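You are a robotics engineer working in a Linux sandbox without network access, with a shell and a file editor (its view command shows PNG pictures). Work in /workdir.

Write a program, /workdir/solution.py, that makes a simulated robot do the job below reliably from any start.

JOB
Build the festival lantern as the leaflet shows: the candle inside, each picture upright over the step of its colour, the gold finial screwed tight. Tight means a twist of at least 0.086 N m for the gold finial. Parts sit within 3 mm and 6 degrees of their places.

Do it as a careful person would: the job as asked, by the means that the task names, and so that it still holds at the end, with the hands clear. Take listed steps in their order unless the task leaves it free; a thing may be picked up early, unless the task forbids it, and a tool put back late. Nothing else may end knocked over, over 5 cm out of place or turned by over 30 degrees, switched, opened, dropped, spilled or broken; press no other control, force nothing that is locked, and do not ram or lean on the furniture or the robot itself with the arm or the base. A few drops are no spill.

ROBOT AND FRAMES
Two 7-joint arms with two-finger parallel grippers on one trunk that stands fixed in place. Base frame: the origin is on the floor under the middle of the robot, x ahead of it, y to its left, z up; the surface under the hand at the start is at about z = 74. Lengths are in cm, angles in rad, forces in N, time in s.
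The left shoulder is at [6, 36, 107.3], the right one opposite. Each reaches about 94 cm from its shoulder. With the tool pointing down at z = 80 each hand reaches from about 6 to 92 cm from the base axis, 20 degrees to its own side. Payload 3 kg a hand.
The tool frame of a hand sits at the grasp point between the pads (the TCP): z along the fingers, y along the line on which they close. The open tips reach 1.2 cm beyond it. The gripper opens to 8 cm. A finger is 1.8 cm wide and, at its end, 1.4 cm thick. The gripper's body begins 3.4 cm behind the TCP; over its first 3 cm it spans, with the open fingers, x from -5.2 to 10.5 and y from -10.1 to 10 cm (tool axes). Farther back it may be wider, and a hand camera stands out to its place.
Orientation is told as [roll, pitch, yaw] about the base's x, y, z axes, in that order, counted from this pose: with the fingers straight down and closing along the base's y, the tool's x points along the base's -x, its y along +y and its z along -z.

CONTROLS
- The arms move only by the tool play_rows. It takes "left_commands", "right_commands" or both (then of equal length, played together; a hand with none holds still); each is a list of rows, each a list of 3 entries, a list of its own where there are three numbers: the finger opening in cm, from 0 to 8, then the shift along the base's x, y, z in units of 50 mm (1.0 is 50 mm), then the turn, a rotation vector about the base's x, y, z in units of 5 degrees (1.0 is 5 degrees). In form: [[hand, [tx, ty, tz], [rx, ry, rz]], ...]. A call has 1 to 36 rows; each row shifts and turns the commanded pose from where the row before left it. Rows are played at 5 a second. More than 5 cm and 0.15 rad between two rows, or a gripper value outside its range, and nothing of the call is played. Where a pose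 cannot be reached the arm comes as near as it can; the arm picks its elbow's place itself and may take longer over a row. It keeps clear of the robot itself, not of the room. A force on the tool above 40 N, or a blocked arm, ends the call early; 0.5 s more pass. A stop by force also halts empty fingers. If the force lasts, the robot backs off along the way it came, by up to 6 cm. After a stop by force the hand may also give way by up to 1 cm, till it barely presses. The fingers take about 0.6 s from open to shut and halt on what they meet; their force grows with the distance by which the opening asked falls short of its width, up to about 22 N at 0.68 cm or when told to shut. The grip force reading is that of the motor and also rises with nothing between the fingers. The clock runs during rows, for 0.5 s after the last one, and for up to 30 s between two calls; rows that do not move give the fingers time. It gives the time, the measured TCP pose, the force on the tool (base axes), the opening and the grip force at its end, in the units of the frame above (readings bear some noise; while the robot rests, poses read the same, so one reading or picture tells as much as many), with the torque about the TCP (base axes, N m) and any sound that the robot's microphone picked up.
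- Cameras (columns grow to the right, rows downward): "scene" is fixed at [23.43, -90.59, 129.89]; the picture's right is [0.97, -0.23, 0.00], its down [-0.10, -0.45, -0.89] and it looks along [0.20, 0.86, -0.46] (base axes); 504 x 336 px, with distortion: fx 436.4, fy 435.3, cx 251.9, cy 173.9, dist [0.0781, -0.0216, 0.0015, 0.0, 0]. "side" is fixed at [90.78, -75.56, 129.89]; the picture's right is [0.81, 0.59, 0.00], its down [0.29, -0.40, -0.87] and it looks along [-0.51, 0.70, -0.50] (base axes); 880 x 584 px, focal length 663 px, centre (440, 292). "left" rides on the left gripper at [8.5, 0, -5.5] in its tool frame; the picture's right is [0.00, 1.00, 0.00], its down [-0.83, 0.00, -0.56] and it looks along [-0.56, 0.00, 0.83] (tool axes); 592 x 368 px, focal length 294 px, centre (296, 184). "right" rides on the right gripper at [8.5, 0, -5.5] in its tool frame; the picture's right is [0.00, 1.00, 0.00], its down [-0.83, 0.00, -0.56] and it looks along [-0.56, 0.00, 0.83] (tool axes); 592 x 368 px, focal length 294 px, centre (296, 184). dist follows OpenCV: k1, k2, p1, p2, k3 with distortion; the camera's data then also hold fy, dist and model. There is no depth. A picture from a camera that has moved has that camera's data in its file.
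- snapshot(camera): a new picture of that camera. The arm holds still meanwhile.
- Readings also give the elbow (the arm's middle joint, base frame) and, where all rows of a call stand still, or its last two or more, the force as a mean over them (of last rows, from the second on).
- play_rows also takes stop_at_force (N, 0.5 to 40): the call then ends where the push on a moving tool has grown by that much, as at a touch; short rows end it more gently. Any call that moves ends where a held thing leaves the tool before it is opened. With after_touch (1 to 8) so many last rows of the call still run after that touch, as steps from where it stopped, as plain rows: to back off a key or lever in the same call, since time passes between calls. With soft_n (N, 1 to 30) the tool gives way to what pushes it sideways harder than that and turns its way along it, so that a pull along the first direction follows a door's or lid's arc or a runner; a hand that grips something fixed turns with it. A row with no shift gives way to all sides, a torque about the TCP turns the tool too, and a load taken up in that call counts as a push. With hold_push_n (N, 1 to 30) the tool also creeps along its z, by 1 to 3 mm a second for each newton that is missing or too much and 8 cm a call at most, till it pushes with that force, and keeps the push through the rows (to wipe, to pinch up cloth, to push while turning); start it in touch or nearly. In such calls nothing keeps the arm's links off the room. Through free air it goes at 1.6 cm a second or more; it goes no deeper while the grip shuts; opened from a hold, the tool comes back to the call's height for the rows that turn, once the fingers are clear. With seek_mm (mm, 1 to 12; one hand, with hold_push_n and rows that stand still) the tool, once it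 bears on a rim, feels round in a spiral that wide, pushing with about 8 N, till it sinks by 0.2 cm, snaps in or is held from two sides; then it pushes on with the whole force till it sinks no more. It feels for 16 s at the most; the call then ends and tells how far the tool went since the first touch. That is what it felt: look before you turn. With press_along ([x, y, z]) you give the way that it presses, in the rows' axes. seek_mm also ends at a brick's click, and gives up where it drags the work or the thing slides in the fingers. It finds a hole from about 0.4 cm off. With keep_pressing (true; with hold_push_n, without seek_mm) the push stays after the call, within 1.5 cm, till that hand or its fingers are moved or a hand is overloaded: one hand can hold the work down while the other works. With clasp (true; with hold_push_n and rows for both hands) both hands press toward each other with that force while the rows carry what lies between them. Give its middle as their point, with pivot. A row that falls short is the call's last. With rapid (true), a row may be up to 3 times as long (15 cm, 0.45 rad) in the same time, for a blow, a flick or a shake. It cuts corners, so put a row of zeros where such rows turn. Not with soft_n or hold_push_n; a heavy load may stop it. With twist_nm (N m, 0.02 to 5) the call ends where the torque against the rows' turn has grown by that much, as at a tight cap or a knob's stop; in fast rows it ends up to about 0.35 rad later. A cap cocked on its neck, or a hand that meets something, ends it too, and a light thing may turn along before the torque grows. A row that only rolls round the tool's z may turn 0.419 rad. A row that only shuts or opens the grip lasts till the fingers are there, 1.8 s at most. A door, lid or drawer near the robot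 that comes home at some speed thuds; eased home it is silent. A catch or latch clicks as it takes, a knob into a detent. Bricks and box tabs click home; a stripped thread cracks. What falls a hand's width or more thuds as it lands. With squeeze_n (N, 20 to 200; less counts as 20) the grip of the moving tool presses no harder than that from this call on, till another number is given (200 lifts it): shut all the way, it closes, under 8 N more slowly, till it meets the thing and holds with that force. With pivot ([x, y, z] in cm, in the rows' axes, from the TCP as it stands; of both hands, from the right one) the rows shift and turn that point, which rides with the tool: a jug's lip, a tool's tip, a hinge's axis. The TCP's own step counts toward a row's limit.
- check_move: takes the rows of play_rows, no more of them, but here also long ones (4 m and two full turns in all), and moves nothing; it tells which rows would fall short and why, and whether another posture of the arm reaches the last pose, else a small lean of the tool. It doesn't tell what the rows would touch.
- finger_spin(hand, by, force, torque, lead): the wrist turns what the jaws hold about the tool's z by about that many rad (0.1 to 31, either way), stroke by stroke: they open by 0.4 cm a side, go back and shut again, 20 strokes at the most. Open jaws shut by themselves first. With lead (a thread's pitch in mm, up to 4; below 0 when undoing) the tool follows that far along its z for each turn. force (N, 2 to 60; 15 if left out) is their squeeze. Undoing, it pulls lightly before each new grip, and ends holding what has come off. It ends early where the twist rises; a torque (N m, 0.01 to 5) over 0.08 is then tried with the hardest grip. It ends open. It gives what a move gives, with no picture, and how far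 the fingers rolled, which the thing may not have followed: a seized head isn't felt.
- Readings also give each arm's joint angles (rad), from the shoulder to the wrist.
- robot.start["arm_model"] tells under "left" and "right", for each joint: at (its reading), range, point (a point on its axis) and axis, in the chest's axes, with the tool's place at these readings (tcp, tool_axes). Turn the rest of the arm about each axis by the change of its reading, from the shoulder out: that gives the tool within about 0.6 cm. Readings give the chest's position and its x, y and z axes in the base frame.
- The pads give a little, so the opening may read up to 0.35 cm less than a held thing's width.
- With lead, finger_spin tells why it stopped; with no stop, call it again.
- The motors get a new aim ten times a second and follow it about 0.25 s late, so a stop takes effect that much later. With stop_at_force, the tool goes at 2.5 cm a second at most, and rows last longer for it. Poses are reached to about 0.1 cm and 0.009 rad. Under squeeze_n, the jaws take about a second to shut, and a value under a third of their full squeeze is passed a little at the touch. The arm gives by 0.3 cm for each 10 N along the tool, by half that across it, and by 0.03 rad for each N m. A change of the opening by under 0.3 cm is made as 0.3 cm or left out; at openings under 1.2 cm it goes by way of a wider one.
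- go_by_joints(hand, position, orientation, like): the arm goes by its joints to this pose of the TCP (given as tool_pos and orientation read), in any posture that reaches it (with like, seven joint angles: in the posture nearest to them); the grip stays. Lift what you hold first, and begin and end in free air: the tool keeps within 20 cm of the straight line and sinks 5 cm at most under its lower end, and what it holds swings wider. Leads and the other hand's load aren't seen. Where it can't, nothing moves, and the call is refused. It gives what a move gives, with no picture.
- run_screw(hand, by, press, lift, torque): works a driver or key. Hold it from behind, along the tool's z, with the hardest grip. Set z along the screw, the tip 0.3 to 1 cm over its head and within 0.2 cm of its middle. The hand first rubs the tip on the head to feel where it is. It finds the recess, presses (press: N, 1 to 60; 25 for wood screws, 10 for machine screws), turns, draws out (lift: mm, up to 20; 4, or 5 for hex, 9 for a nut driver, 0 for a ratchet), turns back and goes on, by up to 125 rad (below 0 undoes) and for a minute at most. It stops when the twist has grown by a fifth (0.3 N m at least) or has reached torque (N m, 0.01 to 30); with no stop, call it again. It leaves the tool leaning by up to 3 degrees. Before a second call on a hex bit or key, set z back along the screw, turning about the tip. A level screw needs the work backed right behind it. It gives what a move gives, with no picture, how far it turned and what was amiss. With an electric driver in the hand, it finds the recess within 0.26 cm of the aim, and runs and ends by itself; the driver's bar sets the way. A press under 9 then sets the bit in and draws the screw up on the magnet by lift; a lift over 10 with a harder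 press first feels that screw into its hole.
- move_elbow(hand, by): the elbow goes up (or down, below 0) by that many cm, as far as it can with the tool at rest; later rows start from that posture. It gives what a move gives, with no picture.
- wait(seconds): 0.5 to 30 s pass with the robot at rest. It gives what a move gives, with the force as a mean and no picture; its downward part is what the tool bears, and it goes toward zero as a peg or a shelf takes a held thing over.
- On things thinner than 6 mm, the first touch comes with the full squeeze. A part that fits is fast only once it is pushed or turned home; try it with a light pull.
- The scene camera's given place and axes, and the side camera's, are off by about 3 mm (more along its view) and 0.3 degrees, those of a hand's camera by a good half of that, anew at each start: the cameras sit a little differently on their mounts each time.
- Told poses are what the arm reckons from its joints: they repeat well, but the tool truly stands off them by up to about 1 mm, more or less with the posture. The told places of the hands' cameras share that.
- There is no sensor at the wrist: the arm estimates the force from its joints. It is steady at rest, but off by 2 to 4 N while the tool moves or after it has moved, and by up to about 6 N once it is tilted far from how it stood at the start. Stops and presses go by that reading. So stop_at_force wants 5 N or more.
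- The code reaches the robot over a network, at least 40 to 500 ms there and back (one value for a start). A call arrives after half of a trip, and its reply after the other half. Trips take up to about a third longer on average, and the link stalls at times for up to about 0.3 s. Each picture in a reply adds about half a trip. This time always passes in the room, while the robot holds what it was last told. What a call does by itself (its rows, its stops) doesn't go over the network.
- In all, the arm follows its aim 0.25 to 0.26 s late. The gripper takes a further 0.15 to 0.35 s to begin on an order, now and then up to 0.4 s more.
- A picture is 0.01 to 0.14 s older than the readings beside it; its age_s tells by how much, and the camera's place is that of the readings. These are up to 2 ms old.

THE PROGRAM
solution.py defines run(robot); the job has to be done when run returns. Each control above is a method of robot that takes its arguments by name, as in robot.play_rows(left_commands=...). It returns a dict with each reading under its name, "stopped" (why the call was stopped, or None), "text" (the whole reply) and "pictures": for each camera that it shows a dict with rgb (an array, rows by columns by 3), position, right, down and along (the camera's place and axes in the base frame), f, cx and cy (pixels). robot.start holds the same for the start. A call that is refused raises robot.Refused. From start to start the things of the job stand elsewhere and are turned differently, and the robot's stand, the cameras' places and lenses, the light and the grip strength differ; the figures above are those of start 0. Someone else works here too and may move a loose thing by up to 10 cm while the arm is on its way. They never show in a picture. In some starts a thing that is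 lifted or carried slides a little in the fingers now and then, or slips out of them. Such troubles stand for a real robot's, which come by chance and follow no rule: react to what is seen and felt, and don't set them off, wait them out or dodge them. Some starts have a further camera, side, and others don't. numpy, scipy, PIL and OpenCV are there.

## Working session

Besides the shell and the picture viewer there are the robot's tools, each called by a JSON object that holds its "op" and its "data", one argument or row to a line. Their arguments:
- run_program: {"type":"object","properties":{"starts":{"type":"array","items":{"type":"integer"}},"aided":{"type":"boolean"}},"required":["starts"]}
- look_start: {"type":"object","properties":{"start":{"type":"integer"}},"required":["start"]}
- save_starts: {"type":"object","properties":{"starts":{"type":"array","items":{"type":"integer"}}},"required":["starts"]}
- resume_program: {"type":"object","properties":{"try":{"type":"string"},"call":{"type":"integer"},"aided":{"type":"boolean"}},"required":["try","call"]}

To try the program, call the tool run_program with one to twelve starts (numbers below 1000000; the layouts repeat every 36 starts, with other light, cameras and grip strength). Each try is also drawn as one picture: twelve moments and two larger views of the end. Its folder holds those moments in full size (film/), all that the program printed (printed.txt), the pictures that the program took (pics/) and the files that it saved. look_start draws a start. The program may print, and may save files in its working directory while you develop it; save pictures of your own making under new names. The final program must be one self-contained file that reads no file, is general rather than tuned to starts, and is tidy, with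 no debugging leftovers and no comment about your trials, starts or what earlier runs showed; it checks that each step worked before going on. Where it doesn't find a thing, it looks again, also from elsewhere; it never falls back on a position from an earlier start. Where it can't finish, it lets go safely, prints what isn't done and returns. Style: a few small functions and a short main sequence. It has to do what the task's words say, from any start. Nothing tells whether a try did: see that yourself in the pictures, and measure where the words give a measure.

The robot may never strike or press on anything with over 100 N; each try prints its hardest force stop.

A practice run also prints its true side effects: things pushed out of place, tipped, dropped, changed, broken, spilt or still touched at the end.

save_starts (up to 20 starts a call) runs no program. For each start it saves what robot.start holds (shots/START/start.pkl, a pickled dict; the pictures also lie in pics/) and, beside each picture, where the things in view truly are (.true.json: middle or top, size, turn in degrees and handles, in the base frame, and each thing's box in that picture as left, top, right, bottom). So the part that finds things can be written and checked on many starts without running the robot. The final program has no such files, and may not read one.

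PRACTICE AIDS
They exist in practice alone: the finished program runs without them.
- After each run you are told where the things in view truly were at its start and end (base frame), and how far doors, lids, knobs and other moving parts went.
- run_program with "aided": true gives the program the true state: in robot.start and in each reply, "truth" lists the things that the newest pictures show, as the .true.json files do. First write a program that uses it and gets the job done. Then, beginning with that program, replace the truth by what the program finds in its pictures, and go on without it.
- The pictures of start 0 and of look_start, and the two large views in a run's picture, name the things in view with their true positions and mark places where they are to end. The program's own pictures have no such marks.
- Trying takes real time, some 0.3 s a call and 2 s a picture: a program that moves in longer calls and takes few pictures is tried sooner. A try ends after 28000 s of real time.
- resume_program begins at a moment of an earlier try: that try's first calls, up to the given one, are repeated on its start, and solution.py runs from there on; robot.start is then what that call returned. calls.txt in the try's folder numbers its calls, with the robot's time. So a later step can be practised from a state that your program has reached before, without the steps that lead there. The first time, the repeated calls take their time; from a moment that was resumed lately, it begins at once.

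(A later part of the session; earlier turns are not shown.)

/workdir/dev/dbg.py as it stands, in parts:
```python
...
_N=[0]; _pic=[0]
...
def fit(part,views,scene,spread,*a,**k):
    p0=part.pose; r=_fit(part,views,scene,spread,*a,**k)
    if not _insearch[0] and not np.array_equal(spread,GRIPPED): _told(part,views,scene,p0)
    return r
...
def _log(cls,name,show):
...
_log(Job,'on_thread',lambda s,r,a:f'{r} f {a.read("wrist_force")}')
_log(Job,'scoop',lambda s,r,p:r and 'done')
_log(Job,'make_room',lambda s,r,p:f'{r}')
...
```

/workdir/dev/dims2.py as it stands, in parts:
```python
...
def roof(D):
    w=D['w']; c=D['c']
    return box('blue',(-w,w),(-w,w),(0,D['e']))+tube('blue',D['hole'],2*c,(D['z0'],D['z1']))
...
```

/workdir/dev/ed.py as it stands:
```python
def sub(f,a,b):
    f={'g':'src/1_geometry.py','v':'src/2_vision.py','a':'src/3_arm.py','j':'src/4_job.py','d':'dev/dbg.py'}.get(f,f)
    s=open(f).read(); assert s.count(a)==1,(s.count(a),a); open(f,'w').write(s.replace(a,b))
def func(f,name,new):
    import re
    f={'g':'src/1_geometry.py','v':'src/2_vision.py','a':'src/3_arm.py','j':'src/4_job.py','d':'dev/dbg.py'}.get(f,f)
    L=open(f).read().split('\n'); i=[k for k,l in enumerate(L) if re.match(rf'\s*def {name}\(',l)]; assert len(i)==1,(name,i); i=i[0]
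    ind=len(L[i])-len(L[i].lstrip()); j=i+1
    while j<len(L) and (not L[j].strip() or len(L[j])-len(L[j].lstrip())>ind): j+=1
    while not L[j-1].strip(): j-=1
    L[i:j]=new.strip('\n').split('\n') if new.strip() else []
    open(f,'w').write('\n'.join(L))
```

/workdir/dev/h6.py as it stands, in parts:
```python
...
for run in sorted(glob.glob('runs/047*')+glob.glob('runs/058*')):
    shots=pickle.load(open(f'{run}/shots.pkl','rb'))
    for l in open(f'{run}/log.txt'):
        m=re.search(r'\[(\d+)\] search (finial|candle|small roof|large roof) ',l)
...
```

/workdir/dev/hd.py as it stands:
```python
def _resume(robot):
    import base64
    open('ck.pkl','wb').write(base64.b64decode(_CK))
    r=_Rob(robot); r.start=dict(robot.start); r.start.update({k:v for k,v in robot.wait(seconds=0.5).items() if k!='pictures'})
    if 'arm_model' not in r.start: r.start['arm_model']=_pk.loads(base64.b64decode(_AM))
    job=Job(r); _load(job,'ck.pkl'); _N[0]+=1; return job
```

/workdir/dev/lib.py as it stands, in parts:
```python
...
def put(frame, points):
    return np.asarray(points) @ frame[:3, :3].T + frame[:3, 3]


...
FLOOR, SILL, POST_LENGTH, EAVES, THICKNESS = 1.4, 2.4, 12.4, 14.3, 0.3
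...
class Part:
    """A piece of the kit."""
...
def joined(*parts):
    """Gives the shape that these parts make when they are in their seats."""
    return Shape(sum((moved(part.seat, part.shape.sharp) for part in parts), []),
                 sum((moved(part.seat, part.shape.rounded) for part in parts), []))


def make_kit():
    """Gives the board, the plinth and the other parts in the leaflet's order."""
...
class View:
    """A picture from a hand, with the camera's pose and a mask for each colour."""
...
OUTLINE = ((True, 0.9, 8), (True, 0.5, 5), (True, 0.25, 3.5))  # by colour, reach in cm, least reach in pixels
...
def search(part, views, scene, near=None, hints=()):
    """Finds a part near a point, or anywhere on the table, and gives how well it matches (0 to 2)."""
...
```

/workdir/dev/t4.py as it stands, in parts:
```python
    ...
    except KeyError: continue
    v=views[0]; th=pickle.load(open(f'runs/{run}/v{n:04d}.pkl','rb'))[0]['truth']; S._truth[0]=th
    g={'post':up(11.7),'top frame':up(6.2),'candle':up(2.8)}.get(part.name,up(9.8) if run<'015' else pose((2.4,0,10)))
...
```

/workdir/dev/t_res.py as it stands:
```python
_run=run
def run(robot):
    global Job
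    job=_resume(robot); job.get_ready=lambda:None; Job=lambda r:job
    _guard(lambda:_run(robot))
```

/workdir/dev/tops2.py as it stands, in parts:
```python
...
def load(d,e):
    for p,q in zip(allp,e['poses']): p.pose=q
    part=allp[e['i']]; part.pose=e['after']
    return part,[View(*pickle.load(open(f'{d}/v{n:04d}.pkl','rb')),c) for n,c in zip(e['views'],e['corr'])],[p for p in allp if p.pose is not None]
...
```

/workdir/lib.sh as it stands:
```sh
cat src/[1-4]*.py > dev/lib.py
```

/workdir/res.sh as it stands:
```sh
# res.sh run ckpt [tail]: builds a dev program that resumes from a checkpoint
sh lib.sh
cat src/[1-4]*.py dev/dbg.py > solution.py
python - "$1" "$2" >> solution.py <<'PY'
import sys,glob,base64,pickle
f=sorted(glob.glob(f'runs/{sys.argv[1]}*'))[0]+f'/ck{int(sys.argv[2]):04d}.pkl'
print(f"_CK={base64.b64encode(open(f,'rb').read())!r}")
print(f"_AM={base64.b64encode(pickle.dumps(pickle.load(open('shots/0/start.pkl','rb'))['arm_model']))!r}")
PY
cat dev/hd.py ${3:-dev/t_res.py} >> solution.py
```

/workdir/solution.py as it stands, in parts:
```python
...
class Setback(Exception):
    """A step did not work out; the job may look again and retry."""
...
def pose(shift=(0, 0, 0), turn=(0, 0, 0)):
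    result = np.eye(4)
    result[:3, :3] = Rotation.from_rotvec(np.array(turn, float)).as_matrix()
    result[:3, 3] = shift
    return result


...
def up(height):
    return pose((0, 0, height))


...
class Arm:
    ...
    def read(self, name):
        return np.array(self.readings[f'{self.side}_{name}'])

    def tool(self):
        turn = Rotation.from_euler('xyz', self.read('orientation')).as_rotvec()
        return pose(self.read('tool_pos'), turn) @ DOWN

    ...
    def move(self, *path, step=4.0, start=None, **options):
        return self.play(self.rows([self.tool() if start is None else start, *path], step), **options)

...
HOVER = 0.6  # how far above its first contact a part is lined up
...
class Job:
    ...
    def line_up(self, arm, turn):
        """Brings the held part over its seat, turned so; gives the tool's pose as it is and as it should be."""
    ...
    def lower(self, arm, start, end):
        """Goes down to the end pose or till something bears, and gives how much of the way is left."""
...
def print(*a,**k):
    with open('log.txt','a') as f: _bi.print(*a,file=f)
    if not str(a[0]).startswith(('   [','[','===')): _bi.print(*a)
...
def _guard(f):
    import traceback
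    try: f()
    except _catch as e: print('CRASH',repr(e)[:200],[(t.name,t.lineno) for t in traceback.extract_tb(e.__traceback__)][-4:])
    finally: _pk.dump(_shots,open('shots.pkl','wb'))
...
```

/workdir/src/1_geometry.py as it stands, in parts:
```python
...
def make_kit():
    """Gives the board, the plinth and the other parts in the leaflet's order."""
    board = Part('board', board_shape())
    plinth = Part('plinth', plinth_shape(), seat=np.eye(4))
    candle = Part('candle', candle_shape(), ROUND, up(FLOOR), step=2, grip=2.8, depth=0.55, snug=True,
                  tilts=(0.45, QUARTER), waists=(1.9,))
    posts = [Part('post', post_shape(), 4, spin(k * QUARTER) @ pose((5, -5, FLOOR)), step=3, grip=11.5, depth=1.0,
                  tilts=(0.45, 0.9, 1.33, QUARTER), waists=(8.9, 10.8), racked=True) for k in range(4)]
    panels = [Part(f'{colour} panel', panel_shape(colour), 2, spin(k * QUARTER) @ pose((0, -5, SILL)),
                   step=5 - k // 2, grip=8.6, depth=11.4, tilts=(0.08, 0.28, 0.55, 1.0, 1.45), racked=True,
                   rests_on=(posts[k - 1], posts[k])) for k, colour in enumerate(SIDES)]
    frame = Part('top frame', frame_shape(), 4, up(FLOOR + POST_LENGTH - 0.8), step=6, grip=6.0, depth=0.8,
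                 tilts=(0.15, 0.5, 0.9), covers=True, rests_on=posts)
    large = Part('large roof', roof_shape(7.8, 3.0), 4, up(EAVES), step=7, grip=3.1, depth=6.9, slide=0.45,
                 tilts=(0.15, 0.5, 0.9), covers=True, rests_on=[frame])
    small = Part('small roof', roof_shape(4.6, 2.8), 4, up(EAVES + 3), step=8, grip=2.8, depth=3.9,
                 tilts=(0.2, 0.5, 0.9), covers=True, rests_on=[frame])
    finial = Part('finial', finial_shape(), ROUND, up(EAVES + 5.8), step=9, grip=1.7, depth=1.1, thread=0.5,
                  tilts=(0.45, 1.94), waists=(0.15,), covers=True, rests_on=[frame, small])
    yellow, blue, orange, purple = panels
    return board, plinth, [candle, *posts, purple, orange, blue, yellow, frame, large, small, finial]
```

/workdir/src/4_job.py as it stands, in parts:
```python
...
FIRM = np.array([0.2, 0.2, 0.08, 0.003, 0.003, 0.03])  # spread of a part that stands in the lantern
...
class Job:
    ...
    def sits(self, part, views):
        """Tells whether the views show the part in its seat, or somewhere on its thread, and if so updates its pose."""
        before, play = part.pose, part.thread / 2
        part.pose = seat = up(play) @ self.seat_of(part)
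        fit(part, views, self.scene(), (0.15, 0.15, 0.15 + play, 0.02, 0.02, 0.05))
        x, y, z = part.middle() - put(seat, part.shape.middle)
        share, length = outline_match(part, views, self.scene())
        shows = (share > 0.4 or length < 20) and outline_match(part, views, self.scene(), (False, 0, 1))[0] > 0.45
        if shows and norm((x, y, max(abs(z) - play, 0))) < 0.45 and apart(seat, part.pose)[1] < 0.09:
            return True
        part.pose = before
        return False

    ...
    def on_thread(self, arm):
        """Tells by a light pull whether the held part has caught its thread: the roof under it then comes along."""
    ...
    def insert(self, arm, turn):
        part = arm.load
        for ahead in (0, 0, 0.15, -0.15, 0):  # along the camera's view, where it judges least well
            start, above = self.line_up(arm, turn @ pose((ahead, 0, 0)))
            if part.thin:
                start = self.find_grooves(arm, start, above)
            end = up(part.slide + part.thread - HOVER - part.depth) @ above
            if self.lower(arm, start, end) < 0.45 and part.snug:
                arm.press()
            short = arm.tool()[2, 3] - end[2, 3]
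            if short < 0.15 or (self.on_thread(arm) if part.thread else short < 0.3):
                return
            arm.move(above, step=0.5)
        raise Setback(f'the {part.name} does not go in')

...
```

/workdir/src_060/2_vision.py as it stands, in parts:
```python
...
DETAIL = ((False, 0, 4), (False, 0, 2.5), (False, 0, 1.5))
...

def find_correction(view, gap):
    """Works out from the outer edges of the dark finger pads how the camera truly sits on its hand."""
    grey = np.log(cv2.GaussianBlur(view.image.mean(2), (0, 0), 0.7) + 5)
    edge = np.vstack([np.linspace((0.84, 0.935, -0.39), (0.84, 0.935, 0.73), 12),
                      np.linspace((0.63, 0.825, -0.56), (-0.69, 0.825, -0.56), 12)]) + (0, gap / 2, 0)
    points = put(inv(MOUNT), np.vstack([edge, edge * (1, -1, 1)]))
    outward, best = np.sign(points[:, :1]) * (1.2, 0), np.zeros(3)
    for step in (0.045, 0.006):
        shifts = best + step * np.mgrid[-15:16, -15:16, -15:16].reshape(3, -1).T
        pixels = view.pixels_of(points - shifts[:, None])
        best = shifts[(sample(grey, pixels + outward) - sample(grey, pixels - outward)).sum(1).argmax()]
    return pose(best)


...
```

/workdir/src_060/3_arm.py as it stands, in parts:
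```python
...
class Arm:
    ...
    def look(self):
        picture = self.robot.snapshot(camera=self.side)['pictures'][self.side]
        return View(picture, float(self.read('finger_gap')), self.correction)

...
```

```bash
cd /workdir; cat > dev/t_f.py <<'E'
_run=run
def run(robot):
    global Job
    job=_resume(robot); job.get_ready=lambda:None
    def insert(s,arm,turn):
        part=arm.load
        for ahead in (0.5,0.35,0.25,0.15,0,0):
            start, above = s.line_up(arm, turn @ pose((ahead, 0, 0)))
            end = up(part.slide + part.thread - HOVER - part.depth) @ above
            s.lower(arm, start, end)
            print(f'[0] ahead {ahead} short',arm.tool()[2, 3] - end[2, 3])
            if s.on_thread(arm): return
            arm.move(above, step=0.5)
        raise Setback('no')
    Job.insert=insert
    Job=lambda r:job
    _guard(lambda:_run(robot))
E
sh res.sh 060_start32 332 dev/t_f.py; python -c "import ast;ast.parse(open('solution.py').read())"
```

```text
(no output)
```

{"op": "resume_program", "data": {
  "try": "060_start32",
  "call": 332
}}

```text
start 32: the program ran to its end; ended at 566 s after 33 calls; force stops 0; side effects: la finial is still touched; picture: runs/061_start32/film.png
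truly, at the start (base frame, cm): lantern plinth middle [47.6, -0.5, 76.4], turned -91.0 degrees; battery candle middle [31.4, 23.8, 77.8], turned 90.0 degrees; lantern post middle [38.8, 35.0, 81.4], turned -92.0 degrees; lantern post middle [38.7, 29.0, 81.4], turned -92.0 degrees; lantern post middle [38.5, 23.0, 81.4], turned -92.0 degrees; lantern post middle [38.3, 17.0, 81.4], turned -92.0 degrees; yellow picture panel middle [36.5, -13.5, 80.4], turned -2.0 degrees; blue picture panel middle [36.4, -19.1, 80.4], turned -2.0 degrees; orange picture panel middle [36.2, -24.7, 80.4], turned -2.0 degrees; purple picture panel middle [36.1, -30.3, 80.4], turned -2.0 degrees; top frame middle [55.9, 19.8, 79.3], turned -92.0 degrees; large roof middle [52.4, -24.1, 76.7], turned 13.0 degrees; small roof middle [47.4, 40.4, 76.4], turned -31.0 degrees; gold finial middle [31.7, 4.2, 76.8], turned 49.0 degrees; lantern leaflet middle [78.7, 36.0, 87.3], turned -97.0 degrees; green craft board middle [47.0, 2.2, 75.3], turned -92.0 degrees
truly, at the end (base frame, cm): lantern plinth middle [47.6, -0.5, 76.4], turned -91.0 degrees; battery candle middle [47.6, -0.4, 79.3], turned 154.0 degrees; lantern post middle [42.6, 4.5, 82.8], turned -89.0 degrees; lantern post middle [52.6, 4.5, 82.8], turned -91.0 degrees; lantern post middle [42.5, -5.4, 82.8], turned -93.0 degrees; lantern post middle [52.5, -5.5, 82.8], turned -93.0 degrees; yellow picture panel middle [42.7, -0.4, 82.8], turned 90.0 degrees; blue picture panel middle [47.6, -5.4, 82.8], turned 0.0 degrees; orange picture panel middle [52.5, -0.4, 82.8], turned 90.0 degrees; purple picture panel middle [47.7, 4.5, 82.8], turned 0.0 degrees; top frame middle [47.5, -0.5, 92.4], turned -90.0 degrees; large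 roof middle [47.6, -0.5, 91.1], turned -1.0 degrees; small roof middle [47.5, -0.5, 94.0], turned 0.0 degrees; gold finial middle [47.5, -1.1, 98.1], turned -41.0 degrees; green craft board middle [47.0, 2.2, 75.3], turned -92.0 degrees
CRASH ValueError("Part(name='small roof', shape=<<run_path>.Shape object at 0x7f92875f3070>, turns=4, seat=array([[ 1. ,  0. ,  0. ,  0. ],\n       [ 0. ,  1. ,  0. ,  0. ],\n       [ 0. ,  0. ,  1. , 17.3] [('on_thread', 1442), ('fit', 1810), ('_told', 1819), ('_keep', 1822)]
```

```bash
cd /workdir; cat > dev/e1.py <<'E'
import sys; sys.path.insert(0,'dev')
from ed import *
func('j','on_thread','''
    def on_thread(self, arm):
        """Tells by a light pull whether the held part has caught its thread: the roof under it then comes along."""
        part, low = arm.load, arm.look()
        roof, part.pose = part.rests_on[-1], low.tool @ arm.hold
        fit(roof, [low], [part], FIRM)
        arm.move(up(0.5) @ low.tool, start=low.tool, step=0.25)
        high, matches = arm.look(), []
        part.pose = high.tool @ arm.hold
        for roof.pose in (high.tool @ inv(low.tool) @ roof.pose, roof.pose):
            matches.append(outline_match(roof, [high], [part], DETAIL[-1])[0])
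        if caught := matches[0] > matches[1]:
            self.lower(arm, high.tool, low.tool)
        return caught
''')
E
python dev/e1.py; cat >> dev/t_f.py <<'E'
_om=outline_match
def outline_match(part,views,scene,stage=(True, 0.16, 3)):
    r=_om(part,views,scene,stage)
    if stage==DETAIL[-1] and part.name=='small roof': print('[0] match',r,part.pose[:3,3])
    return r
E
sh res.sh 060_start32 332 dev/t_f.py
```

```text
(no output)
```

{"op": "resume_program", "data": {
  "try": "060_start32",
  "call": 332
}}

```text
start 32: the program ran to its end; ended at 788 s after 95 calls; force stops 0; side effects: none; picture: runs/062_start32/film.png
truly, at the start (base frame, cm): lantern plinth middle [47.6, -0.5, 76.4], turned -91.0 degrees; battery candle middle [31.4, 23.8, 77.8], turned 90.0 degrees; lantern post middle [38.8, 35.0, 81.4], turned -92.0 degrees; lantern post middle [38.7, 29.0, 81.4], turned -92.0 degrees; lantern post middle [38.5, 23.0, 81.4], turned -92.0 degrees; lantern post middle [38.3, 17.0, 81.4], turned -92.0 degrees; yellow picture panel middle [36.5, -13.5, 80.4], turned -2.0 degrees; blue picture panel middle [36.4, -19.1, 80.4], turned -2.0 degrees; orange picture panel middle [36.2, -24.7, 80.4], turned -2.0 degrees; purple picture panel middle [36.1, -30.3, 80.4], turned -2.0 degrees; top frame middle [55.9, 19.8, 79.3], turned -92.0 degrees; large roof middle [52.4, -24.1, 76.7], turned 13.0 degrees; small roof middle [47.4, 40.4, 76.4], turned -31.0 degrees; gold finial middle [31.7, 4.2, 76.8], turned 49.0 degrees; lantern leaflet middle [78.7, 36.0, 87.3], turned -97.0 degrees; green craft board middle [47.0, 2.2, 75.3], turned -92.0 degrees
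truly, at the end (base frame, cm): lantern plinth middle [47.6, -0.5, 76.4], turned -91.0 degrees; lantern post middle [52.7, 4.4, 82.8], turned -91.0 degrees; lantern post middle [42.5, -5.4, 82.8], turned -91.0 degrees; lantern post middle [52.5, -5.6, 82.8], turned -91.0 degrees; blue picture panel middle [47.4, -5.5, 82.8], turned -2.0 degrees; orange picture panel middle [52.6, -0.7, 82.8], turned 88.0 degrees; top frame middle [47.6, -0.5, 92.4], turned -92.0 degrees; large roof middle [47.6, -0.5, 91.1], turned -2.0 degrees; small roof middle [47.6, -0.5, 94.0], turned -1.0 degrees; gold finial middle [47.6, -0.5, 97.0], turned -47.0 degrees
The lantern is built and the finial is tight.
```

```bash
cd /workdir; cut -c1-170 runs/062_start32/log.txt
```

```text
   [337] swing left [4.5, 36.48, 139.89] moved 0.06
   [343] search lantern 1.06 at [47.532 -0.39  85.774] tilt 0.2 yaw -90.3
   [343] search finial 1.67 at [31.632  4.328 76.904] tilt 0.1 yaw -6.8
=== checkpoint 343 survey
[345] plan finial: left take [31.6  4.3 77. ] lean 0 yaw -7 strain 1.2 give [47.6 -0.4 97.5] lean 0 yaw -90 strain 0.0
   [347] fit lantern d=[-0.068 -0.018  0.022  0.002  0.003  0.001] out=0.82/249 det=0.77/499
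   [347] fit top frame d=[ 0.209  0.028 -0.196  0.    -0.     0.001] out=0.80/30 det=0.78/65
   [347] fit small roof d=[ 0.095 -0.035  0.014  0.002 -0.004 -0.003] out=0.80/50 det=0.81/272
   [352] search finial 1.73 at [31.726  4.348 76.8  ] tilt 0.2 yaw -8.3
   [356] fit finial d=[ 0.025  0.033 -0.041 -0.    -0.001 -0.   ] out=0.93/117 det=0.70/240
   [358] fit finial d=[ 0.002 -0.012 -0.026 -0.    -0.001 -0.004] out=0.93/117 det=0.67/241
   [361] fit finial (held) d=[-0.013  0.013 -0.002  0.001 -0.001  0.   ] out=0.86/78 det=0.66/186
[361] pick gap 2.43 force 24.7
   [363] fit finial (held) d=[ 0.004  0.011 -0.041  0.001  0.008 -0.001] out=0.93/76 det=0.68/184
   [363] fit lantern d=[ 0.044  0.041  0.019  0.002 -0.     0.001] out=0.85/149 det=0.73/458
   [365] fit lantern d=[-0.013  0.03   0.066  0.002  0.002  0.001] out=0.84/128 det=0.75/360
[365] line_up off [-0.029 -0.001  1.772 -0.002  0.004  0.004] f [-0.6  0.6  0.6]
   [366] STOP stopped in row 10 (left hand): the force on the tool changed by as much as was asked; the  [([-0.4, 0.0, 0.3], [47.53, -1.13, 98.09])] None
[366] lower left 0.61 f [-0.4  0.   0.3] posts []
[0] ahead 0.5 short 0.61463298816264
   [367] fit small roof d=[ 0.02   0.01   0.022 -0.001 -0.001  0.001] out=0.08/110 det=0.77/209
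[0] match (np.float64(0.3691588785046729), 209) [47.458 -0.363 93.051]
[0] match (np.float64(0.885593220338983), 231) [47.49  -0.424 92.545]
[369] on_thread False f [-0.4 -0.4 -1.1]
   [372] fit finial (held) d=[-0.081  0.011  0.053  0.003  0.034  0.001] out=0.87/79 det=0.74/185
   [372] fit lantern d=[ 0.015  0.035  0.007  0.002 -0.001  0.001] out=0.81/180 det=0.75/462
   [374] fit lantern d=[-0.004  0.038  0.026  0.001  0.    -0.   ] out=0.82/125 det=0.76/356
   [376] fit lantern d=[0.015 0.026 0.016 0.001 0.    0.001] out=0.83/127 det=0.76/359
[376] line_up off [ 0.041 -0.007  1.723 -0.003  0.005 -0.002] f [-1.  -0.1  2.1]
   [377] STOP stopped in row 9 (left hand): the force on the tool changed by as much as was asked; the c [([-0.6, -0.2, 0.7], [47.49, -0.96, 98.07])] None
[377] lower left 0.67 f [-0.6 -0.2  0.7] posts []
[0] ahead 0.35 short 0.6745773318937296
   [378] fit small roof d=[ 0.006 -0.015 -0.008 -0.001  0.    -0.001] out=0.11/111 det=0.77/207
[0] match (np.float64(0.23113207547169812), 207) [47.467 -0.396 93.043]
[0] match (np.float64(0.7521367521367521), 229) [47.475 -0.43  92.536]
[380] on_thread False f [-1.6 -0.3 -0.8]
   [383] fit finial (held) d=[-0.116  0.005  0.081  0.001  0.037  0.   ] out=0.89/78 det=0.73/184
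   [383] fit lantern d=[ 0.005  0.002  0.009 -0.     0.     0.001] out=0.86/191 det=0.77/461
   [385] fit lantern d=[-0.017  0.024  0.02   0.001  0.001 -0.   ] out=0.80/125 det=0.72/355
[385] line_up off [-0.049  0.021  1.667  0.002 -0.001 -0.002] f [-1.   1.1  1.1]
   [386] STOP stopped in row 8 (left hand): the force on the tool changed by as much as was asked; the c [([-0.8, 0.0, 1.0], [47.54, -0.91, 98.1])] None
[386] lower left 0.74 f [-0.8  0.   1. ] posts []
[0] ahead 0.25 short 0.735497627296894
   [387] fit small roof d=[-0.09  -0.072  0.026 -0.     0.005  0.035] out=0.10/119 det=0.26/215
[0] match (np.float64(0.2863636363636364), 215) [47.385 -0.353 93.056]
[0] match (np.float64(0.3617021276595745), 230) [47.404 -0.339 92.563]
[389] on_thread False f [-1.3 -0.2  0.1]
   [392] fit finial (held) d=[-0.111  0.009  0.082  0.001  0.038  0.   ] out=0.87/77 det=0.71/183
   [392] fit lantern d=[-0.028  0.001 -0.002  0.001  0.001 -0.001] out=0.86/185 det=0.73/457
   [394] fit lantern d=[ 0.001  0.02   0.002  0.     0.001 -0.   ] out=0.82/119 det=0.77/346
   [396] fit lantern d=[ 0.005  0.027 -0.008  0.     0.    -0.   ] out=0.81/124 det=0.72/351
[398] line_up off [ 0.023 -0.028  1.646  0.001  0.001  0.004] f [-1.1  0.1  0.4]
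[399] lower left 0.28 f [-1.9  0.   7.2] posts []
[0] ahead 0.15 short 0.28295370347920823
   [400] fit small roof d=[ 0.324  0.023 -0.003 -0.    -0.001 -0.032] out=0.08/104 det=0.78/196
[0] match (np.float64(0.8159203980099502), 196) [47.297 -0.617 92.634]
[0] match (np.float64(0.54), 195) [47.436 -0.662 92.556]
[403] lower left 0.02 f [-1.4  0.3  0. ] posts []
[403] on_thread True f [-1.4  0.3  0. ]
   [406] fit finial d=[-0.157  0.028  0.281 -0.003 -0.002 -0.008] out=0.95/96 det=0.69/237
[406] check_seated finial [ 0.064  0.019  0.441 -0.003 -0.002 -0.007]
=== checkpoint 406 finial
   [411] fit lantern d=[ 0.161  0.075  0.192  0.004 -0.001 -0.005] out=0.74/270 det=0.74/799
   [411] fit finial d=[-0.237  0.034  0.536 -0.     0.006 -0.008] out=0.89/203 det=0.86/485
[411] confirm finial [-0.238  0.035  0.786 -0.     0.006 -0.008]
   [415] fit finial d=[-0.002  0.051 -0.153  0.001 -0.    -0.005] out=0.83/95 det=0.74/225
   [417] fit finial d=[ 0.037  0.043 -0.056 -0.001 -0.001  0.001] out=0.82/92 det=0.78/214
[418] finger_spin None 18.151 7 [[47.44, -0.48, 97.31], [-0.1, 0.7, 0.0]]
[419] finger_spin None 15.708 6 [[47.46, -0.47, 97.08], [0.2, -0.3, -0.7]]
   [420] STOP the twist at the wrist rose to the torque asked for [] None
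[420] finger_spin the twist at the wrist rose to the torque asked for 3.648 4 [[47.47, -0.48, 97.07], [-0.7, -0.2, 0.0]]
   [426] fit lantern d=[ 0.003  0.024 -0.185 -0.002 -0.005 -0.015] out=0.62/338 det=0.52/909
   [426] fit finial d=[-0.319 -0.072 -0.234  0.008 -0.01  -0.004] out=0.89/126 det=0.55/421
[426] confirm finial [-0.319 -0.071  0.016  0.008 -0.01  -0.004]
[426] tighten tight [-0.319 -0.071  0.016  0.008 -0.01  -0.004]
The lantern is built and the finial is tight.
```

```bash
cd /workdir; sh lib.sh; cat > dev/h7.py <<'E'
# small roof's fit with the finial in the hand
import sys,glob,re,pickle
sys.path.insert(0,'dev')
import numpy as np
np.set_printoptions(precision=2,suppress=True,linewidth=200)
import lib as L
from lib import *
for run in sorted(glob.glob('runs/060*')):
    shots=pickle.load(open(f'{run}/shots.pkl','rb')); log=open(f'{run}/log.txt').read(); log=log[log.index('plan finial'):]
    ns=[int(x) for x in re.findall(r'\[(\d+)\] fit finial \(held\)',log)]; n=ns[1]; s=[s for s in shots[n] if s['name']=='finial'][0]
    m=int(re.search(r'\[(\d+)\] line_up',log)[1])
    board,plinth,parts=L.make_kit(); allp=[plinth]+parts
    for p,x in zip(allp,s['poses']): p.pose=x
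    V=lambda n:L.View(*pickle.load(open(f'{run}/v{n:04d}.pkl','rb')),s['corr'][0])
    frame,large,small,fin=parts[-4:]; scene=allp; hold=inv(V(n).tool)@fin.pose; old=put(frame.pose,(0,0,7.1)); R=V(n).tool[:3,:3]
    out=run[9:]
    for k in (n,m):
        v=V(k); fin.pose=v.tool@hold
        lan=Part('lantern',joined(*allp[:-1]),pose=plinth.pose); fit(lan,[v],[fin],FIRM)
        for p in allp[:-1]: p.pose=lan.pose@p.seat
        l0=outline_match(small,[v],scene)[1]
        fit(small,[v],scene,FIRM,OUTLINE[-2:]+DETAIL,lan.pose@small.seat,np.eye(4)); sh,ln=outline_match(small,[v],scene)
        out+=f' | lan-old {(put(lan.pose,(0,0,EAVES+5.8))-old)@R} small-old {(put(small.pose,(0,0,2.8))-old)@R} {l0} {sh:.2f}/{ln}'
    print(out)
E
python dev/h7.py
cat > dev/h8.py <<'E'
import sys,pickle,cv2,numpy as np
sys.path.insert(0,'dev')
from lib import *
run=sys.argv[1]
for a in sys.argv[2:]:
    lo,hi=[View(*pickle.load(open(f'runs/{run}/v{int(n):04d}.pkl','rb')),np.eye(4)) for n in a.split(',')]
    g=[np.uint8(v.image.mean(2)) for v in (lo,hi)]
    p=cv2.goodFeaturesToTrack(g[0],60,0.02,10,mask=np.uint8(lo.masks['blue']*lo.clear))
    q=cv2.calcOpticalFlowPyrLK(*g,p,None)[0]
    print(a,(hi.tool-lo.tool)[:3,3].round(2),len(p),np.percentile(norm(q-p,axis=2),[10,25,50,75,90]).round(1))
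E
python dev/h8.py 062_start32 367,369 378,380 387,389 400,402
```

```text
start10 | lan-old [ 0.15 -0.02 -0.16] small-old [ 0.14 -0.01 -0.15] 26 0.72/24 | lan-old [ 0.18 -0.   -0.17] small-old [ 0.22  0.   -0.21] 10 0.07/10
start12 | lan-old [ 0.09 -0.   -0.14] small-old [ 0.06 -0.01 -0.11] 23 0.64/23 | lan-old [ 0.09 -0.01 -0.16] small-old [ 0.09 -0.   -0.16] 0 0.00/0
start23 | lan-old [-0.03 -0.06 -0.03] small-old [-0.06 -0.06 -0.01] 21 0.59/22 | lan-old [-0.03 -0.07 -0.05] small-old [-0.07 -0.07 -0.02] 0 0.00/0
start27 | lan-old [ 0.02 -0.03 -0.07] small-old [ 0.01 -0.03 -0.06] 21 0.54/21 | lan-old [-0.03 -0.04 -0.06] small-old [-0.02 -0.05 -0.06] 2 0.00/2
start28 | lan-old [ 0.08  0.01 -0.07] small-old [ 0.07  0.01 -0.05] 22 0.58/21 | lan-old [ 0.04  0.02 -0.05] small-old [ 0.04  0.01 -0.01] 2 0.00/1
start32 | lan-old [ 0.17 -0.04 -0.24] small-old [ 0.15 -0.04 -0.21] 52 0.77/52 | lan-old [ 0.18 -0.01 -0.23] small-old [ 0.18 -0.01 -0.22] 27 0.53/27
start36 | lan-old [-0.1   0.01  0.07] small-old [-0.07  0.01  0.06] 24 0.57/23 | lan-old [-0.07 -0.02  0.04] small-old [-0.03 -0.02  0.03] 0 0.00/0
start38 | lan-old [ 0.06 -0.09 -0.05] small-old [ 0.04 -0.1  -0.03] 0 0.00/0 | lan-old [ 0.03 -0.09 -0.06] small-old [ 0.01 -0.1  -0.04] 0 0.00/0
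start39 | lan-old [ 0.13 -0.01 -0.14] small-old [ 0.17 -0.02 -0.18] 26 0.72/27 | lan-old [ 0.14 -0.02 -0.14] small-old [ 0.14 -0.03 -0.12] 2 0.00/1
start40 | lan-old [-0.07 -0.07  0.09] small-old [-0.09 -0.07  0.13] 23 0.00/0 | lan-old [-0.14 -0.05  0.09] small-old [-0.06 -0.07  0.11] 2 0.00/0
start41 | lan-old [ 0.12  0.03 -0.18] small-old [ 0.12  0.04 -0.17] 52 0.77/52 | lan-old [ 0.13  0.04 -0.2 ] small-old [ 0.1   0.05 -0.14] 27 0.50/27
start43 | lan-old [-0.03  0.04  0.06] small-old [-0.04  0.06  0.09] 22 0.39/13 | lan-old [-0.04  0.03  0.01] small-old [-0.05  0.05  0.02] 2 0.00/1
367,369 [-0.04  0.07  0.51] 60 [3.5 4.6 5.7 6.9 7.7]
378,380 [-0.01  0.03  0.51] 60 [ 3.7  4.7  7.1  7.9 16. ]
387,389 [-0.02 -0.01  0.49] 60 [ 4.   4.8  6.5  7.1 11.2]
400,402 [-0.14  0.03  0.08] 60 [0.1 0.2 0.4 0.8 3.9]
```

```bash
cd /workdir; cat > dev/e1.py <<'E'
import sys; sys.path.insert(0,'dev')
from ed import *
sub('g',"""waists=(0.15,), covers=True, rests_on=[frame, small])""","waists=(0.15,))")
sub('v',"def find_correction(view, gap):",'''def drift(before, after, hue):
    """Gives by how many pixels the things of a colour have moved from one view to the other."""
    greys = [np.uint8(view.image.mean(2)) for view in (before, after)]
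    spots = cv2.goodFeaturesToTrack(greys[0], 60, 0.02, 10, mask=np.uint8(before.masks[hue] * before.clear))
    if spots is None:
        return np.inf
    return np.median(norm(cv2.calcOpticalFlowPyrLK(*greys, spots, None)[0] - spots, axis=2))


def find_correction(view, gap):''')
func('j','on_thread','''
    def on_thread(self, arm):
        """Tells by a light pull whether the held part has caught its thread: the blue roofs then come along."""
        low = high = arm.look()
        for _ in range(4):
            if (high.tool - low.tool)[2, 3] < 0.3:
                arm.move(up(0.3) @ arm.tool(), step=0.15)
                high = arm.look()
        if caught := drift(low, high, 'blue') < 2:
            self.lower(arm, high.tool, low.tool)
        return caught
''')
sub('j',"if short < 0.15 or (self.on_thread(arm) if part.thread else short < 0.3):","if short < 0.2 or (self.on_thread(arm) if part.thread else short < 0.3):")
sub('d',"_log(Job,'scoop',","_dr=drift\ndef drift(a,b,h):\n    r=_dr(a,b,h); print(f'[{_N[0]}] drift {r:.1f} for',(b.tool-a.tool)[:3,3]); return r\n_log(Job,'scoop',")
E
python dev/e1.py; head -n -5 dev/t_f.py > dev/x && mv dev/x dev/t_f.py; tail -3 dev/t_f.py; grep -n "def lies" -A2 src/1_geometry.py; sh res.sh 060_start32 332 dev/t_f.py
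```

```text
    Job.insert=insert
    Job=lambda r:job
    _guard(lambda:_run(robot))
283:    def lies(self):
284-        return tilt_of(self.pose) > 0.8 and (self.racked or self.turns == ROUND)
285-
```

{"op": "resume_program", "data": {
  "try": "060_start32",
  "call": 332
}}

```text
start 32: the program ran to its end; ended at 778 s after 90 calls; force stops 0; side effects: none; picture: runs/063_start32/film.png
truly, at the start (base frame, cm): lantern plinth middle [47.6, -0.5, 76.4], turned -91.0 degrees; battery candle middle [31.4, 23.8, 77.8], turned 90.0 degrees; lantern post middle [38.8, 35.0, 81.4], turned -92.0 degrees; lantern post middle [38.7, 29.0, 81.4], turned -92.0 degrees; lantern post middle [38.5, 23.0, 81.4], turned -92.0 degrees; lantern post middle [38.3, 17.0, 81.4], turned -92.0 degrees; yellow picture panel middle [36.5, -13.5, 80.4], turned -2.0 degrees; blue picture panel middle [36.4, -19.1, 80.4], turned -2.0 degrees; orange picture panel middle [36.2, -24.7, 80.4], turned -2.0 degrees; purple picture panel middle [36.1, -30.3, 80.4], turned -2.0 degrees; top frame middle [55.9, 19.8, 79.3], turned -92.0 degrees; large roof middle [52.4, -24.1, 76.7], turned 13.0 degrees; small roof middle [47.4, 40.4, 76.4], turned -31.0 degrees; gold finial middle [31.7, 4.2, 76.8], turned 49.0 degrees; lantern leaflet middle [78.7, 36.0, 87.3], turned -97.0 degrees; green craft board middle [47.0, 2.2, 75.3], turned -92.0 degrees
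truly, at the end (base frame, cm): lantern plinth middle [47.6, -0.5, 76.4], turned -91.0 degrees; lantern post middle [52.7, 4.4, 82.8], turned -92.0 degrees; lantern post middle [42.5, -5.4, 82.8], turned -92.0 degrees; lantern post middle [52.5, -5.6, 82.8], turned -91.0 degrees; blue picture panel middle [47.4, -5.5, 82.8], turned -2.0 degrees; orange picture panel middle [52.6, -0.7, 82.8], turned 89.0 degrees; top frame middle [47.6, -0.5, 92.4], turned -91.0 degrees; large roof middle [47.7, -0.4, 91.1], turned -2.0 degrees; small roof middle [47.7, -0.4, 94.0], turned -1.0 degrees; gold finial middle [47.6, -0.5, 97.0], turned -40.0 degrees
The lantern is built and the finial is tight.
```

```bash
cd /workdir; cut -c1-150 runs/063_start32/log.txt | grep -v "fit lantern"
```

```text
   [337] swing left [4.4, 36.6, 139.89] moved 0.04
   [343] search lantern 1.04 at [47.532 -0.406 85.771] tilt 0.3 yaw -90.5
   [343] search finial 1.72 at [31.599  4.384 76.73 ] tilt 0.0 yaw -15.2
=== checkpoint 343 survey
[345] plan finial: left take [31.6  4.4 76.9] lean 7 yaw -15 strain 0.9 give [47.6 -0.5 97.6] lean 7 yaw -90 strain 0.1
   [349] search finial 1.71 at [31.627  4.304 76.793] tilt 0.2 yaw -15.3
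   [353] fit finial d=[ 0.044  0.063  0.006 -0.003  0.    -0.004] out=0.83/120 det=0.71/242
   [355] fit finial d=[ 0.086  0.015 -0.04  -0.001 -0.     0.003] out=0.90/121 det=0.72/243
   [358] fit finial (held) d=[ 0.042  0.009 -0.008  0.001  0.004 -0.   ] out=0.71/84 det=0.61/193
[358] pick gap 2.46 force 25.2
   [361] fit finial (held) d=[ 0.04   0.005 -0.009 -0.003  0.003  0.001] out=0.94/84 det=0.63/193
[365] line_up off [-0.009 -0.046  1.784 -0.002 -0.006 -0.011] f [-0.6 -0.8  0.5]
   [366] STOP stopped in row 9 (left hand): the force on the tool changed by as much as was asked; the c [([-1.0, 0.5, 1.7], [47.5, -1.06, 98.21])] No
[366] lower left 0.54 f [-1.   0.5  1.7] posts []
[0] ahead 0.5 short 0.5387896739683242
[369] drift 5.0 for [-0.04  -0.002  0.324]
[369] on_thread False f [-0.5  0.8  0.6]
   [373] fit finial (held) d=[ 0.029  0.01  -0.001 -0.001  0.006 -0.   ] out=0.94/85 det=0.65/193
[375] line_up off [-0.052 -0.032  1.623  0.002  0.001 -0.007] f [-0.9  0.3  0.5]
   [376] STOP stopped in row 9 (left hand): the force on the tool changed by as much as was asked; the c [([-0.9, 0.7, 0.0], [47.48, -0.77, 98.14])] N
[376] lower left 0.49 f [-0.9  0.7  0. ] posts []
[0] ahead 0.35 short 0.4882275835349077
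[379] drift 6.4 for [ 0.018 -0.022  0.374]
[379] on_thread False f [-1.1  0.3 -1. ]
   [383] fit finial (held) d=[-0.018  0.006  0.03   0.001  0.028  0.   ] out=0.94/82 det=0.68/189
[389] line_up off [ 0.032  0.023  1.722  0.001 -0.     0.003] f [-1.1  0.3 -0.2]
[390] lower left 0.12 f [-1.   0.9  4.9] posts []
[0] ahead 0.25 short 0.12357515852214362
[397] drift 0.2 for [-0.052  0.023  0.564]
[398] lower left 0.05 f [-1.   0.  -1.3] posts []
[398] on_thread True f [-1.   0.  -1.3]
   [401] fit finial d=[ 0.086  0.042  0.341 -0.004 -0.002 -0.002] out=0.95/105 det=0.71/245
[401] check_seated finial [ 0.084  0.042  0.591 -0.004 -0.002 -0.002]
=== checkpoint 401 finial
   [406] fit finial d=[-0.012  0.037  0.575  0.017  0.003  0.004] out=0.63/200 det=0.57/485
[406] confirm finial [-0.012  0.036  0.825  0.017  0.003  0.004]
   [410] fit finial d=[-0.071  0.039 -0.221 -0.     0.002  0.007] out=0.80/97 det=0.75/232
   [412] fit finial d=[-0.011  0.019  0.038 -0.001 -0.001 -0.004] out=0.84/89 det=0.73/212
[413] finger_spin None 18.326 7 [[47.39, -0.66, 97.29], [-0.7, 0.8, 0.7]]
[414] finger_spin None 15.533 6 [[47.44, -0.67, 97.0], [-0.9, -0.1, 0.8]]
   [415] STOP the twist at the wrist rose to the torque asked for [] None
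[415] finger_spin the twist at the wrist rose to the torque asked for 3.962 4 [[47.45, -0.61, 97.0], [0.3, 1.0, 0.8]]
   [421] fit finial d=[ 0.082 -0.084 -0.19   0.006  0.013 -0.005] out=0.77/187 det=0.63/483
[421] confirm finial [ 0.081 -0.084  0.06   0.006  0.013 -0.005]
[421] tighten tight [ 0.081 -0.084  0.06   0.006  0.013 -0.005]
The lantern is built and the finial is tight.
```

```bash
cd /workdir; python - <<'E'
import sys; sys.path.insert(0,'dev')
from ed import *
sub('j',"before, play = part.pose, part.thread / 2","before, play = part.pose, 0.7 * part.thread")
E
for s in 27 23 28; do echo "== $s"; grep -E "SETBACK|STOP|held|pick|Setback" runs/060_start$s/log.txt | cut -c1-130 | awk '/held/{split($0,a,"d=\\["); split(a[2],b," "); if (b[3]>-0.3 && b[3]<0.3) next} {print}' | grep -v "pick gap"; done
```

```text
== 27
[150] line_up SETBACK the purple panel left the fingers
[150] install SETBACK the purple panel left the fingers
Setback: the purple panel left the fingers.
   [313] STOP stopped in row 15 (right hand): the force on the tool changed by as much as was asked; the [([-1.5, -1.6, 1.8], [56.
[316] pick SETBACK the fingers do not get round the large roof
[316] install SETBACK the fingers do not get round the large roof
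Setback: the fingers do not get round the large roof.
   [343] fit large roof (held) d=[-0.036 -0.041 -0.58  -0.011 -0.011  0.007] out=0.76/138 det=0.78/218
   [429] STOP the twist at the wrist rose to the torque asked for [] None
== 23
[78] line_up SETBACK the post left the fingers
[78] install SETBACK the post left the fingers
Setback: the post left the fingers.
   [130] fit post (held) d=[ 0.197 -0.022 -1.119 -0.002 -0.004  0.001] out=0.55/35 det=0.61/54
[285] line_up SETBACK the yellow panel left the fingers
[285] install SETBACK the yellow panel left the fingers
Setback: the yellow panel left the fingers.
[398] line_up SETBACK the small roof left the fingers
[398] install SETBACK the small roof left the fingers
Setback: the small roof left the fingers.
[429] line_up SETBACK the small roof left the fingers
[429] install SETBACK the small roof left the fingers
Setback: the small roof left the fingers.
   [465] STOP stopped in row 15 (left hand): the force on the tool changed by as much as was asked; the  [([0.1, -0.1, 1.3], [58.1
   [469] fit small roof (held) d=[ 0.074  0.005 -0.593 -0.    -0.012  0.006] out=0.82/79 det=0.81/192
   [518] STOP the twist at the wrist rose to the torque asked for [] None
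== 28
   [101] fit post (held) d=[-0.071 -0.04  -1.109 -0.002 -0.005  0.   ] out=0.62/37 det=0.55/56
[271] lift SETBACK the top frame left the fingers
[271] pick SETBACK the top frame left the fingers
[271] install SETBACK the top frame left the fingers
Setback: the top frame left the fingers.
   [402] STOP the twist at the wrist rose to the torque asked for [] None
```

```bash
cd /workdir; sed -n '/plan large roof/,/check_seated large/p' runs/060_start27/log.txt | cut -c1-170 | head -40; echo; sed -n '/plan small roof/,/check_seated small/p' runs/060_start23/log.txt | cut -c1-170 | head -70
```

```text
[304] plan large roof: right take [ 56.6 -25.8  78.7] lean 0 yaw 71 strain 0.0 give [56.  -5.5 93.6] lean 0 yaw 84 strain 0.0
   [306] fit lantern d=[-0.006 -0.287  0.163  0.    -0.003 -0.   ] out=0.91/230 det=0.68/480
   [306] fit top frame d=[ 0.008 -0.041 -0.042 -0.004  0.002  0.004] out=0.90/120 det=0.73/243
   [310] search large roof 1.64 at [ 56.637 -25.786  76.8  ] tilt 0.2 yaw 71.4
   [313] STOP stopped in row 15 (right hand): the force on the tool changed by as much as was asked; the [([-1.5, -1.6, 1.8], [56.68, -25.81, 79.41])] None
   [314] fit large roof d=[ 0.016 -0.028  0.072 -0.003 -0.003 -0.014] out=0.04/156 det=0.08/251
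[316] pick SETBACK the fingers do not get round the large roof
[316] install SETBACK the fingers do not get round the large roof
Setback: the fingers do not get round the large roof.
   [326] search lantern 1.23 at [56.081 -5.357 85.996] tilt 0.1 yaw 174.0
   [326] search large roof 1.63 at [ 54.299 -27.699  76.845] tilt 0.1 yaw 70.5
   [326] search small roof 1.18 at [59.901 36.665 76.645] tilt 11.1 yaw -79.1
   [326] search finial 1.55 at [29.297  8.713 76.502] tilt 30.9 yaw 6.3
=== checkpoint 326 survey
[327] plan large roof: right take [ 54.3 -27.7  78.5] lean 7 yaw 71 strain 0.1 give [56.1 -5.4 93.9] lean 7 yaw 84 strain 0.1
   [329] fit lantern d=[ 0.038 -0.06  -0.081 -0.001 -0.003 -0.001] out=0.91/197 det=0.78/324
   [329] fit top frame d=[-0.006 -0.008 -0.007 -0.002  0.     0.   ] out=0.92/130 det=0.80/200
   [333] search large roof 1.66 at [ 54.306 -27.73   76.821] tilt 0.1 yaw 70.6
   [337] fit large roof d=[ 0.019 -0.022 -0.016 -0.001 -0.002 -0.   ] out=0.81/114 det=0.69/212
   [340] fit large roof (held) d=[-0.06  -0.005 -0.018 -0.002 -0.003 -0.003] out=0.80/122 det=0.72/192
[340] pick gap 3.55 force 43.8
   [343] fit large roof (held) d=[-0.036 -0.041 -0.58  -0.011 -0.011  0.007] out=0.76/138 det=0.78/218
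   [343] fit lantern d=[ 0.  0. -0.  0.  0. -0.] out=0.00/0 det=0.00/0
   [345] fit lantern d=[ 0.  0. -0.  0.  0. -0.] out=0.00/0 det=0.00/0
   [347] fit lantern d=[ 0.  0. -0.  0.  0. -0.] out=0.00/0 det=0.00/0
[349] line_up off [ 0.05   0.01   7.491  0.001  0.007 -0.002] f [ 0.3 -1.3 -0.8]
[352] lower left -0.24 f [-0.1 -0.1  0.8] posts []
   [355] fit large roof d=[-0.066 -0.051  0.006 -0.    -0.001 -0.002] out=0.83/173 det=0.89/243
[355] check_seated large roof [-0.072 -0.046  0.012 -0.    -0.001 -0.001]

[384] plan small roof: left take [58.  27.6 77.9] lean 0 yaw -98 strain 0.1 give [58.1 -5.1 95.9] lean 0 yaw -91 strain 0.0
   [386] fit lantern d=[ 0.    -0.01  -0.009 -0.002  0.001 -0.008] out=0.89/171 det=0.81/295
   [386] fit top frame d=[-0.104  0.     0.009  0.    -0.001  0.01 ] out=0.87/33 det=0.73/82
   [390] search small roof 1.49 at [57.902 27.573 76.586] tilt 0.2 yaw -8.7
   [394] fit small roof d=[ 0.006  0.025  0.007 -0.002 -0.001 -0.002] out=0.83/120 det=0.76/223
   [397] fit small roof (held) d=[ 0.113 -0.013  0.079 -0.008 -0.013  0.003] out=0.87/108 det=0.80/176
[397] pick gap 3.54 force 24.8
   [398] STOP stopped in row 15 (left hand): the held thing left the tool; the commanded pose is now the [([-0.6, 1.0, 0.4], [58.08, 9.61, 103.11])] None
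[398] line_up SETBACK the small roof left the fingers
[398] install SETBACK the small roof left the fingers
Setback: the small roof left the fingers.
   [407] search lantern 1.00 at [58.107 -5.117 85.806] tilt 0.2 yaw -90.8
   [407] search small roof 1.28 at [58.817 12.888 76.53 ] tilt 0.1 yaw 80.8
   [407] search finial 1.71 at [ 38.829 -11.767  76.75 ] tilt 0.0 yaw -1.0
=== checkpoint 407 survey
   [412] search small roof 1.49 at [58.8   12.921 76.575] tilt 0.1 yaw -9.3
[412] inspect small roof at [58.8   12.921 76.575] tilt 0 slope 90 board [52.117 -4.99  75.2    0.     0.    -0.005]
[413] plan small roof: left take [58.8 12.9 78. ] lean 0 yaw -99 strain 0.0 give [58.1 -5.  95.9] lean 0 yaw -90 strain 0.0
   [415] fit lantern d=[-0.055 -0.004  0.016 -0.     0.001 -0.007] out=0.89/212 det=0.82/336
   [415] fit top frame d=[-0.018  0.001  0.074 -0.001 -0.     0.01 ] out=0.84/33 det=0.74/82
   [419] search small roof 1.53 at [58.816 12.992 76.642] tilt 0.2 yaw -9.4
   [423] fit small roof d=[ 0.036  0.023 -0.038 -0.004 -0.001  0.001] out=0.83/120 det=0.81/222
   [425] fit small roof d=[ 0.004  0.009 -0.005 -0.    -0.001 -0.   ] out=0.82/120 det=0.74/224
   [428] fit small roof (held) d=[ 0.004  0.001  0.032 -0.001 -0.008 -0.004] out=0.82/105 det=0.77/178
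[428] pick gap 3.54 force 24.3
   [429] STOP stopped in row 10 (left hand): the held thing left the tool; the commanded pose is now the [([-0.3, 0.7, 0.4], [58.61, 8.18, 103.31])] None
[429] line_up SETBACK the small roof left the fingers
[429] install SETBACK the small roof left the fingers
Setback: the small roof left the fingers.
   [438] search lantern 0.96 at [58.064 -5.034 85.836] tilt 0.3 yaw -90.5
   [438] search small roof 1.26 at [58.896 12.89  75.666] tilt 0.2 yaw -7.5
   [438] search finial 1.79 at [ 38.783 -11.615  76.784] tilt 0.1 yaw -2.2
=== checkpoint 438 survey
   [443] search small roof 1.50 at [59.16  13.091 76.669] tilt 0.2 yaw 82.9
[443] inspect small roof at [59.16  13.091 76.669] tilt 0 slope 90 board [52.117 -4.99  75.2    0.     0.    -0.005]
[444] plan small roof: left take [59.2 13.1 78.2] lean 7 yaw -97 strain 0.1 give [58.1 -4.9 96.1] lean 7 yaw -89 strain 0.1
   [446] fit lantern d=[ 0.05   0.065 -0.005  0.002  0.001 -0.012] out=0.89/163 det=0.81/290
   [446] fit top frame d=[-0.03  -0.013 -0.095 -0.001  0.001 -0.009] out=0.83/31 det=0.72/82
   [450] search small roof 1.52 at [59.189 13.046 76.607] tilt 0.2 yaw -7.1
   [454] fit small roof d=[ 0.014  0.034 -0.006 -0.003 -0.002 -0.   ] out=0.84/124 det=0.75/226
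   [457] fit small roof (held) d=[ 0.067  0.008 -0.022  0.005 -0.007  0.002] out=0.83/110 det=0.83/181
[457] pick gap 3.52 force 24.6
   [460] fit small roof (held) d=[ 0.05   0.006 -0.016  0.005 -0.006  0.001] out=0.87/87 det=0.77/181
   [460] fit lantern d=[-0.02  -0.006 -0.016 -0.001 -0.     0.   ] out=0.89/39 det=0.90/90
   [462] fit lantern d=[-0.146 -0.    -0.004  0.     0.    -0.   ] out=0.89/39 det=0.69/68
[462] line_up off [-0.024 -0.012  4.507  0.     0.002  0.002] f [1.1 0.6 1.4]
   [465] STOP stopped in row 15 (left hand): the force on the tool changed by as much as was asked; the  [([0.1, -0.1, 1.3], [58.17, -5.04, 96.1])] None
[465] lower left 0.60 f [ 0.1 -0.1  1.3] posts []
   [469] fit small roof (held) d=[ 0.074  0.005 -0.593 -0.    -0.012  0.006] out=0.82/79 det=0.81/192
   [469] fit lantern d=[-0.033 -0.029 -0.037 -0.     0.     0.001] out=0.88/36 det=0.75/73
   [471] fit lantern d=[-0.084 -0.002 -0.01   0.001  0.001 -0.   ] out=0.88/38 det=0.67/46
[471] line_up off [-0.011  0.014  4.507 -0.005 -0.005 -0.002] f [-0.4  0.   0.4]
[474] lower left 0.05 f [-0.2 -0.6  3.2] posts []
   [477] fit small roof d=[-0.01   0.072  0.049  0.002 -0.005 -0.002] out=0.71/33 det=0.82/270
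[477] check_seated small roof [-0.141  0.07   0.058  0.002 -0.005  0.008]
```

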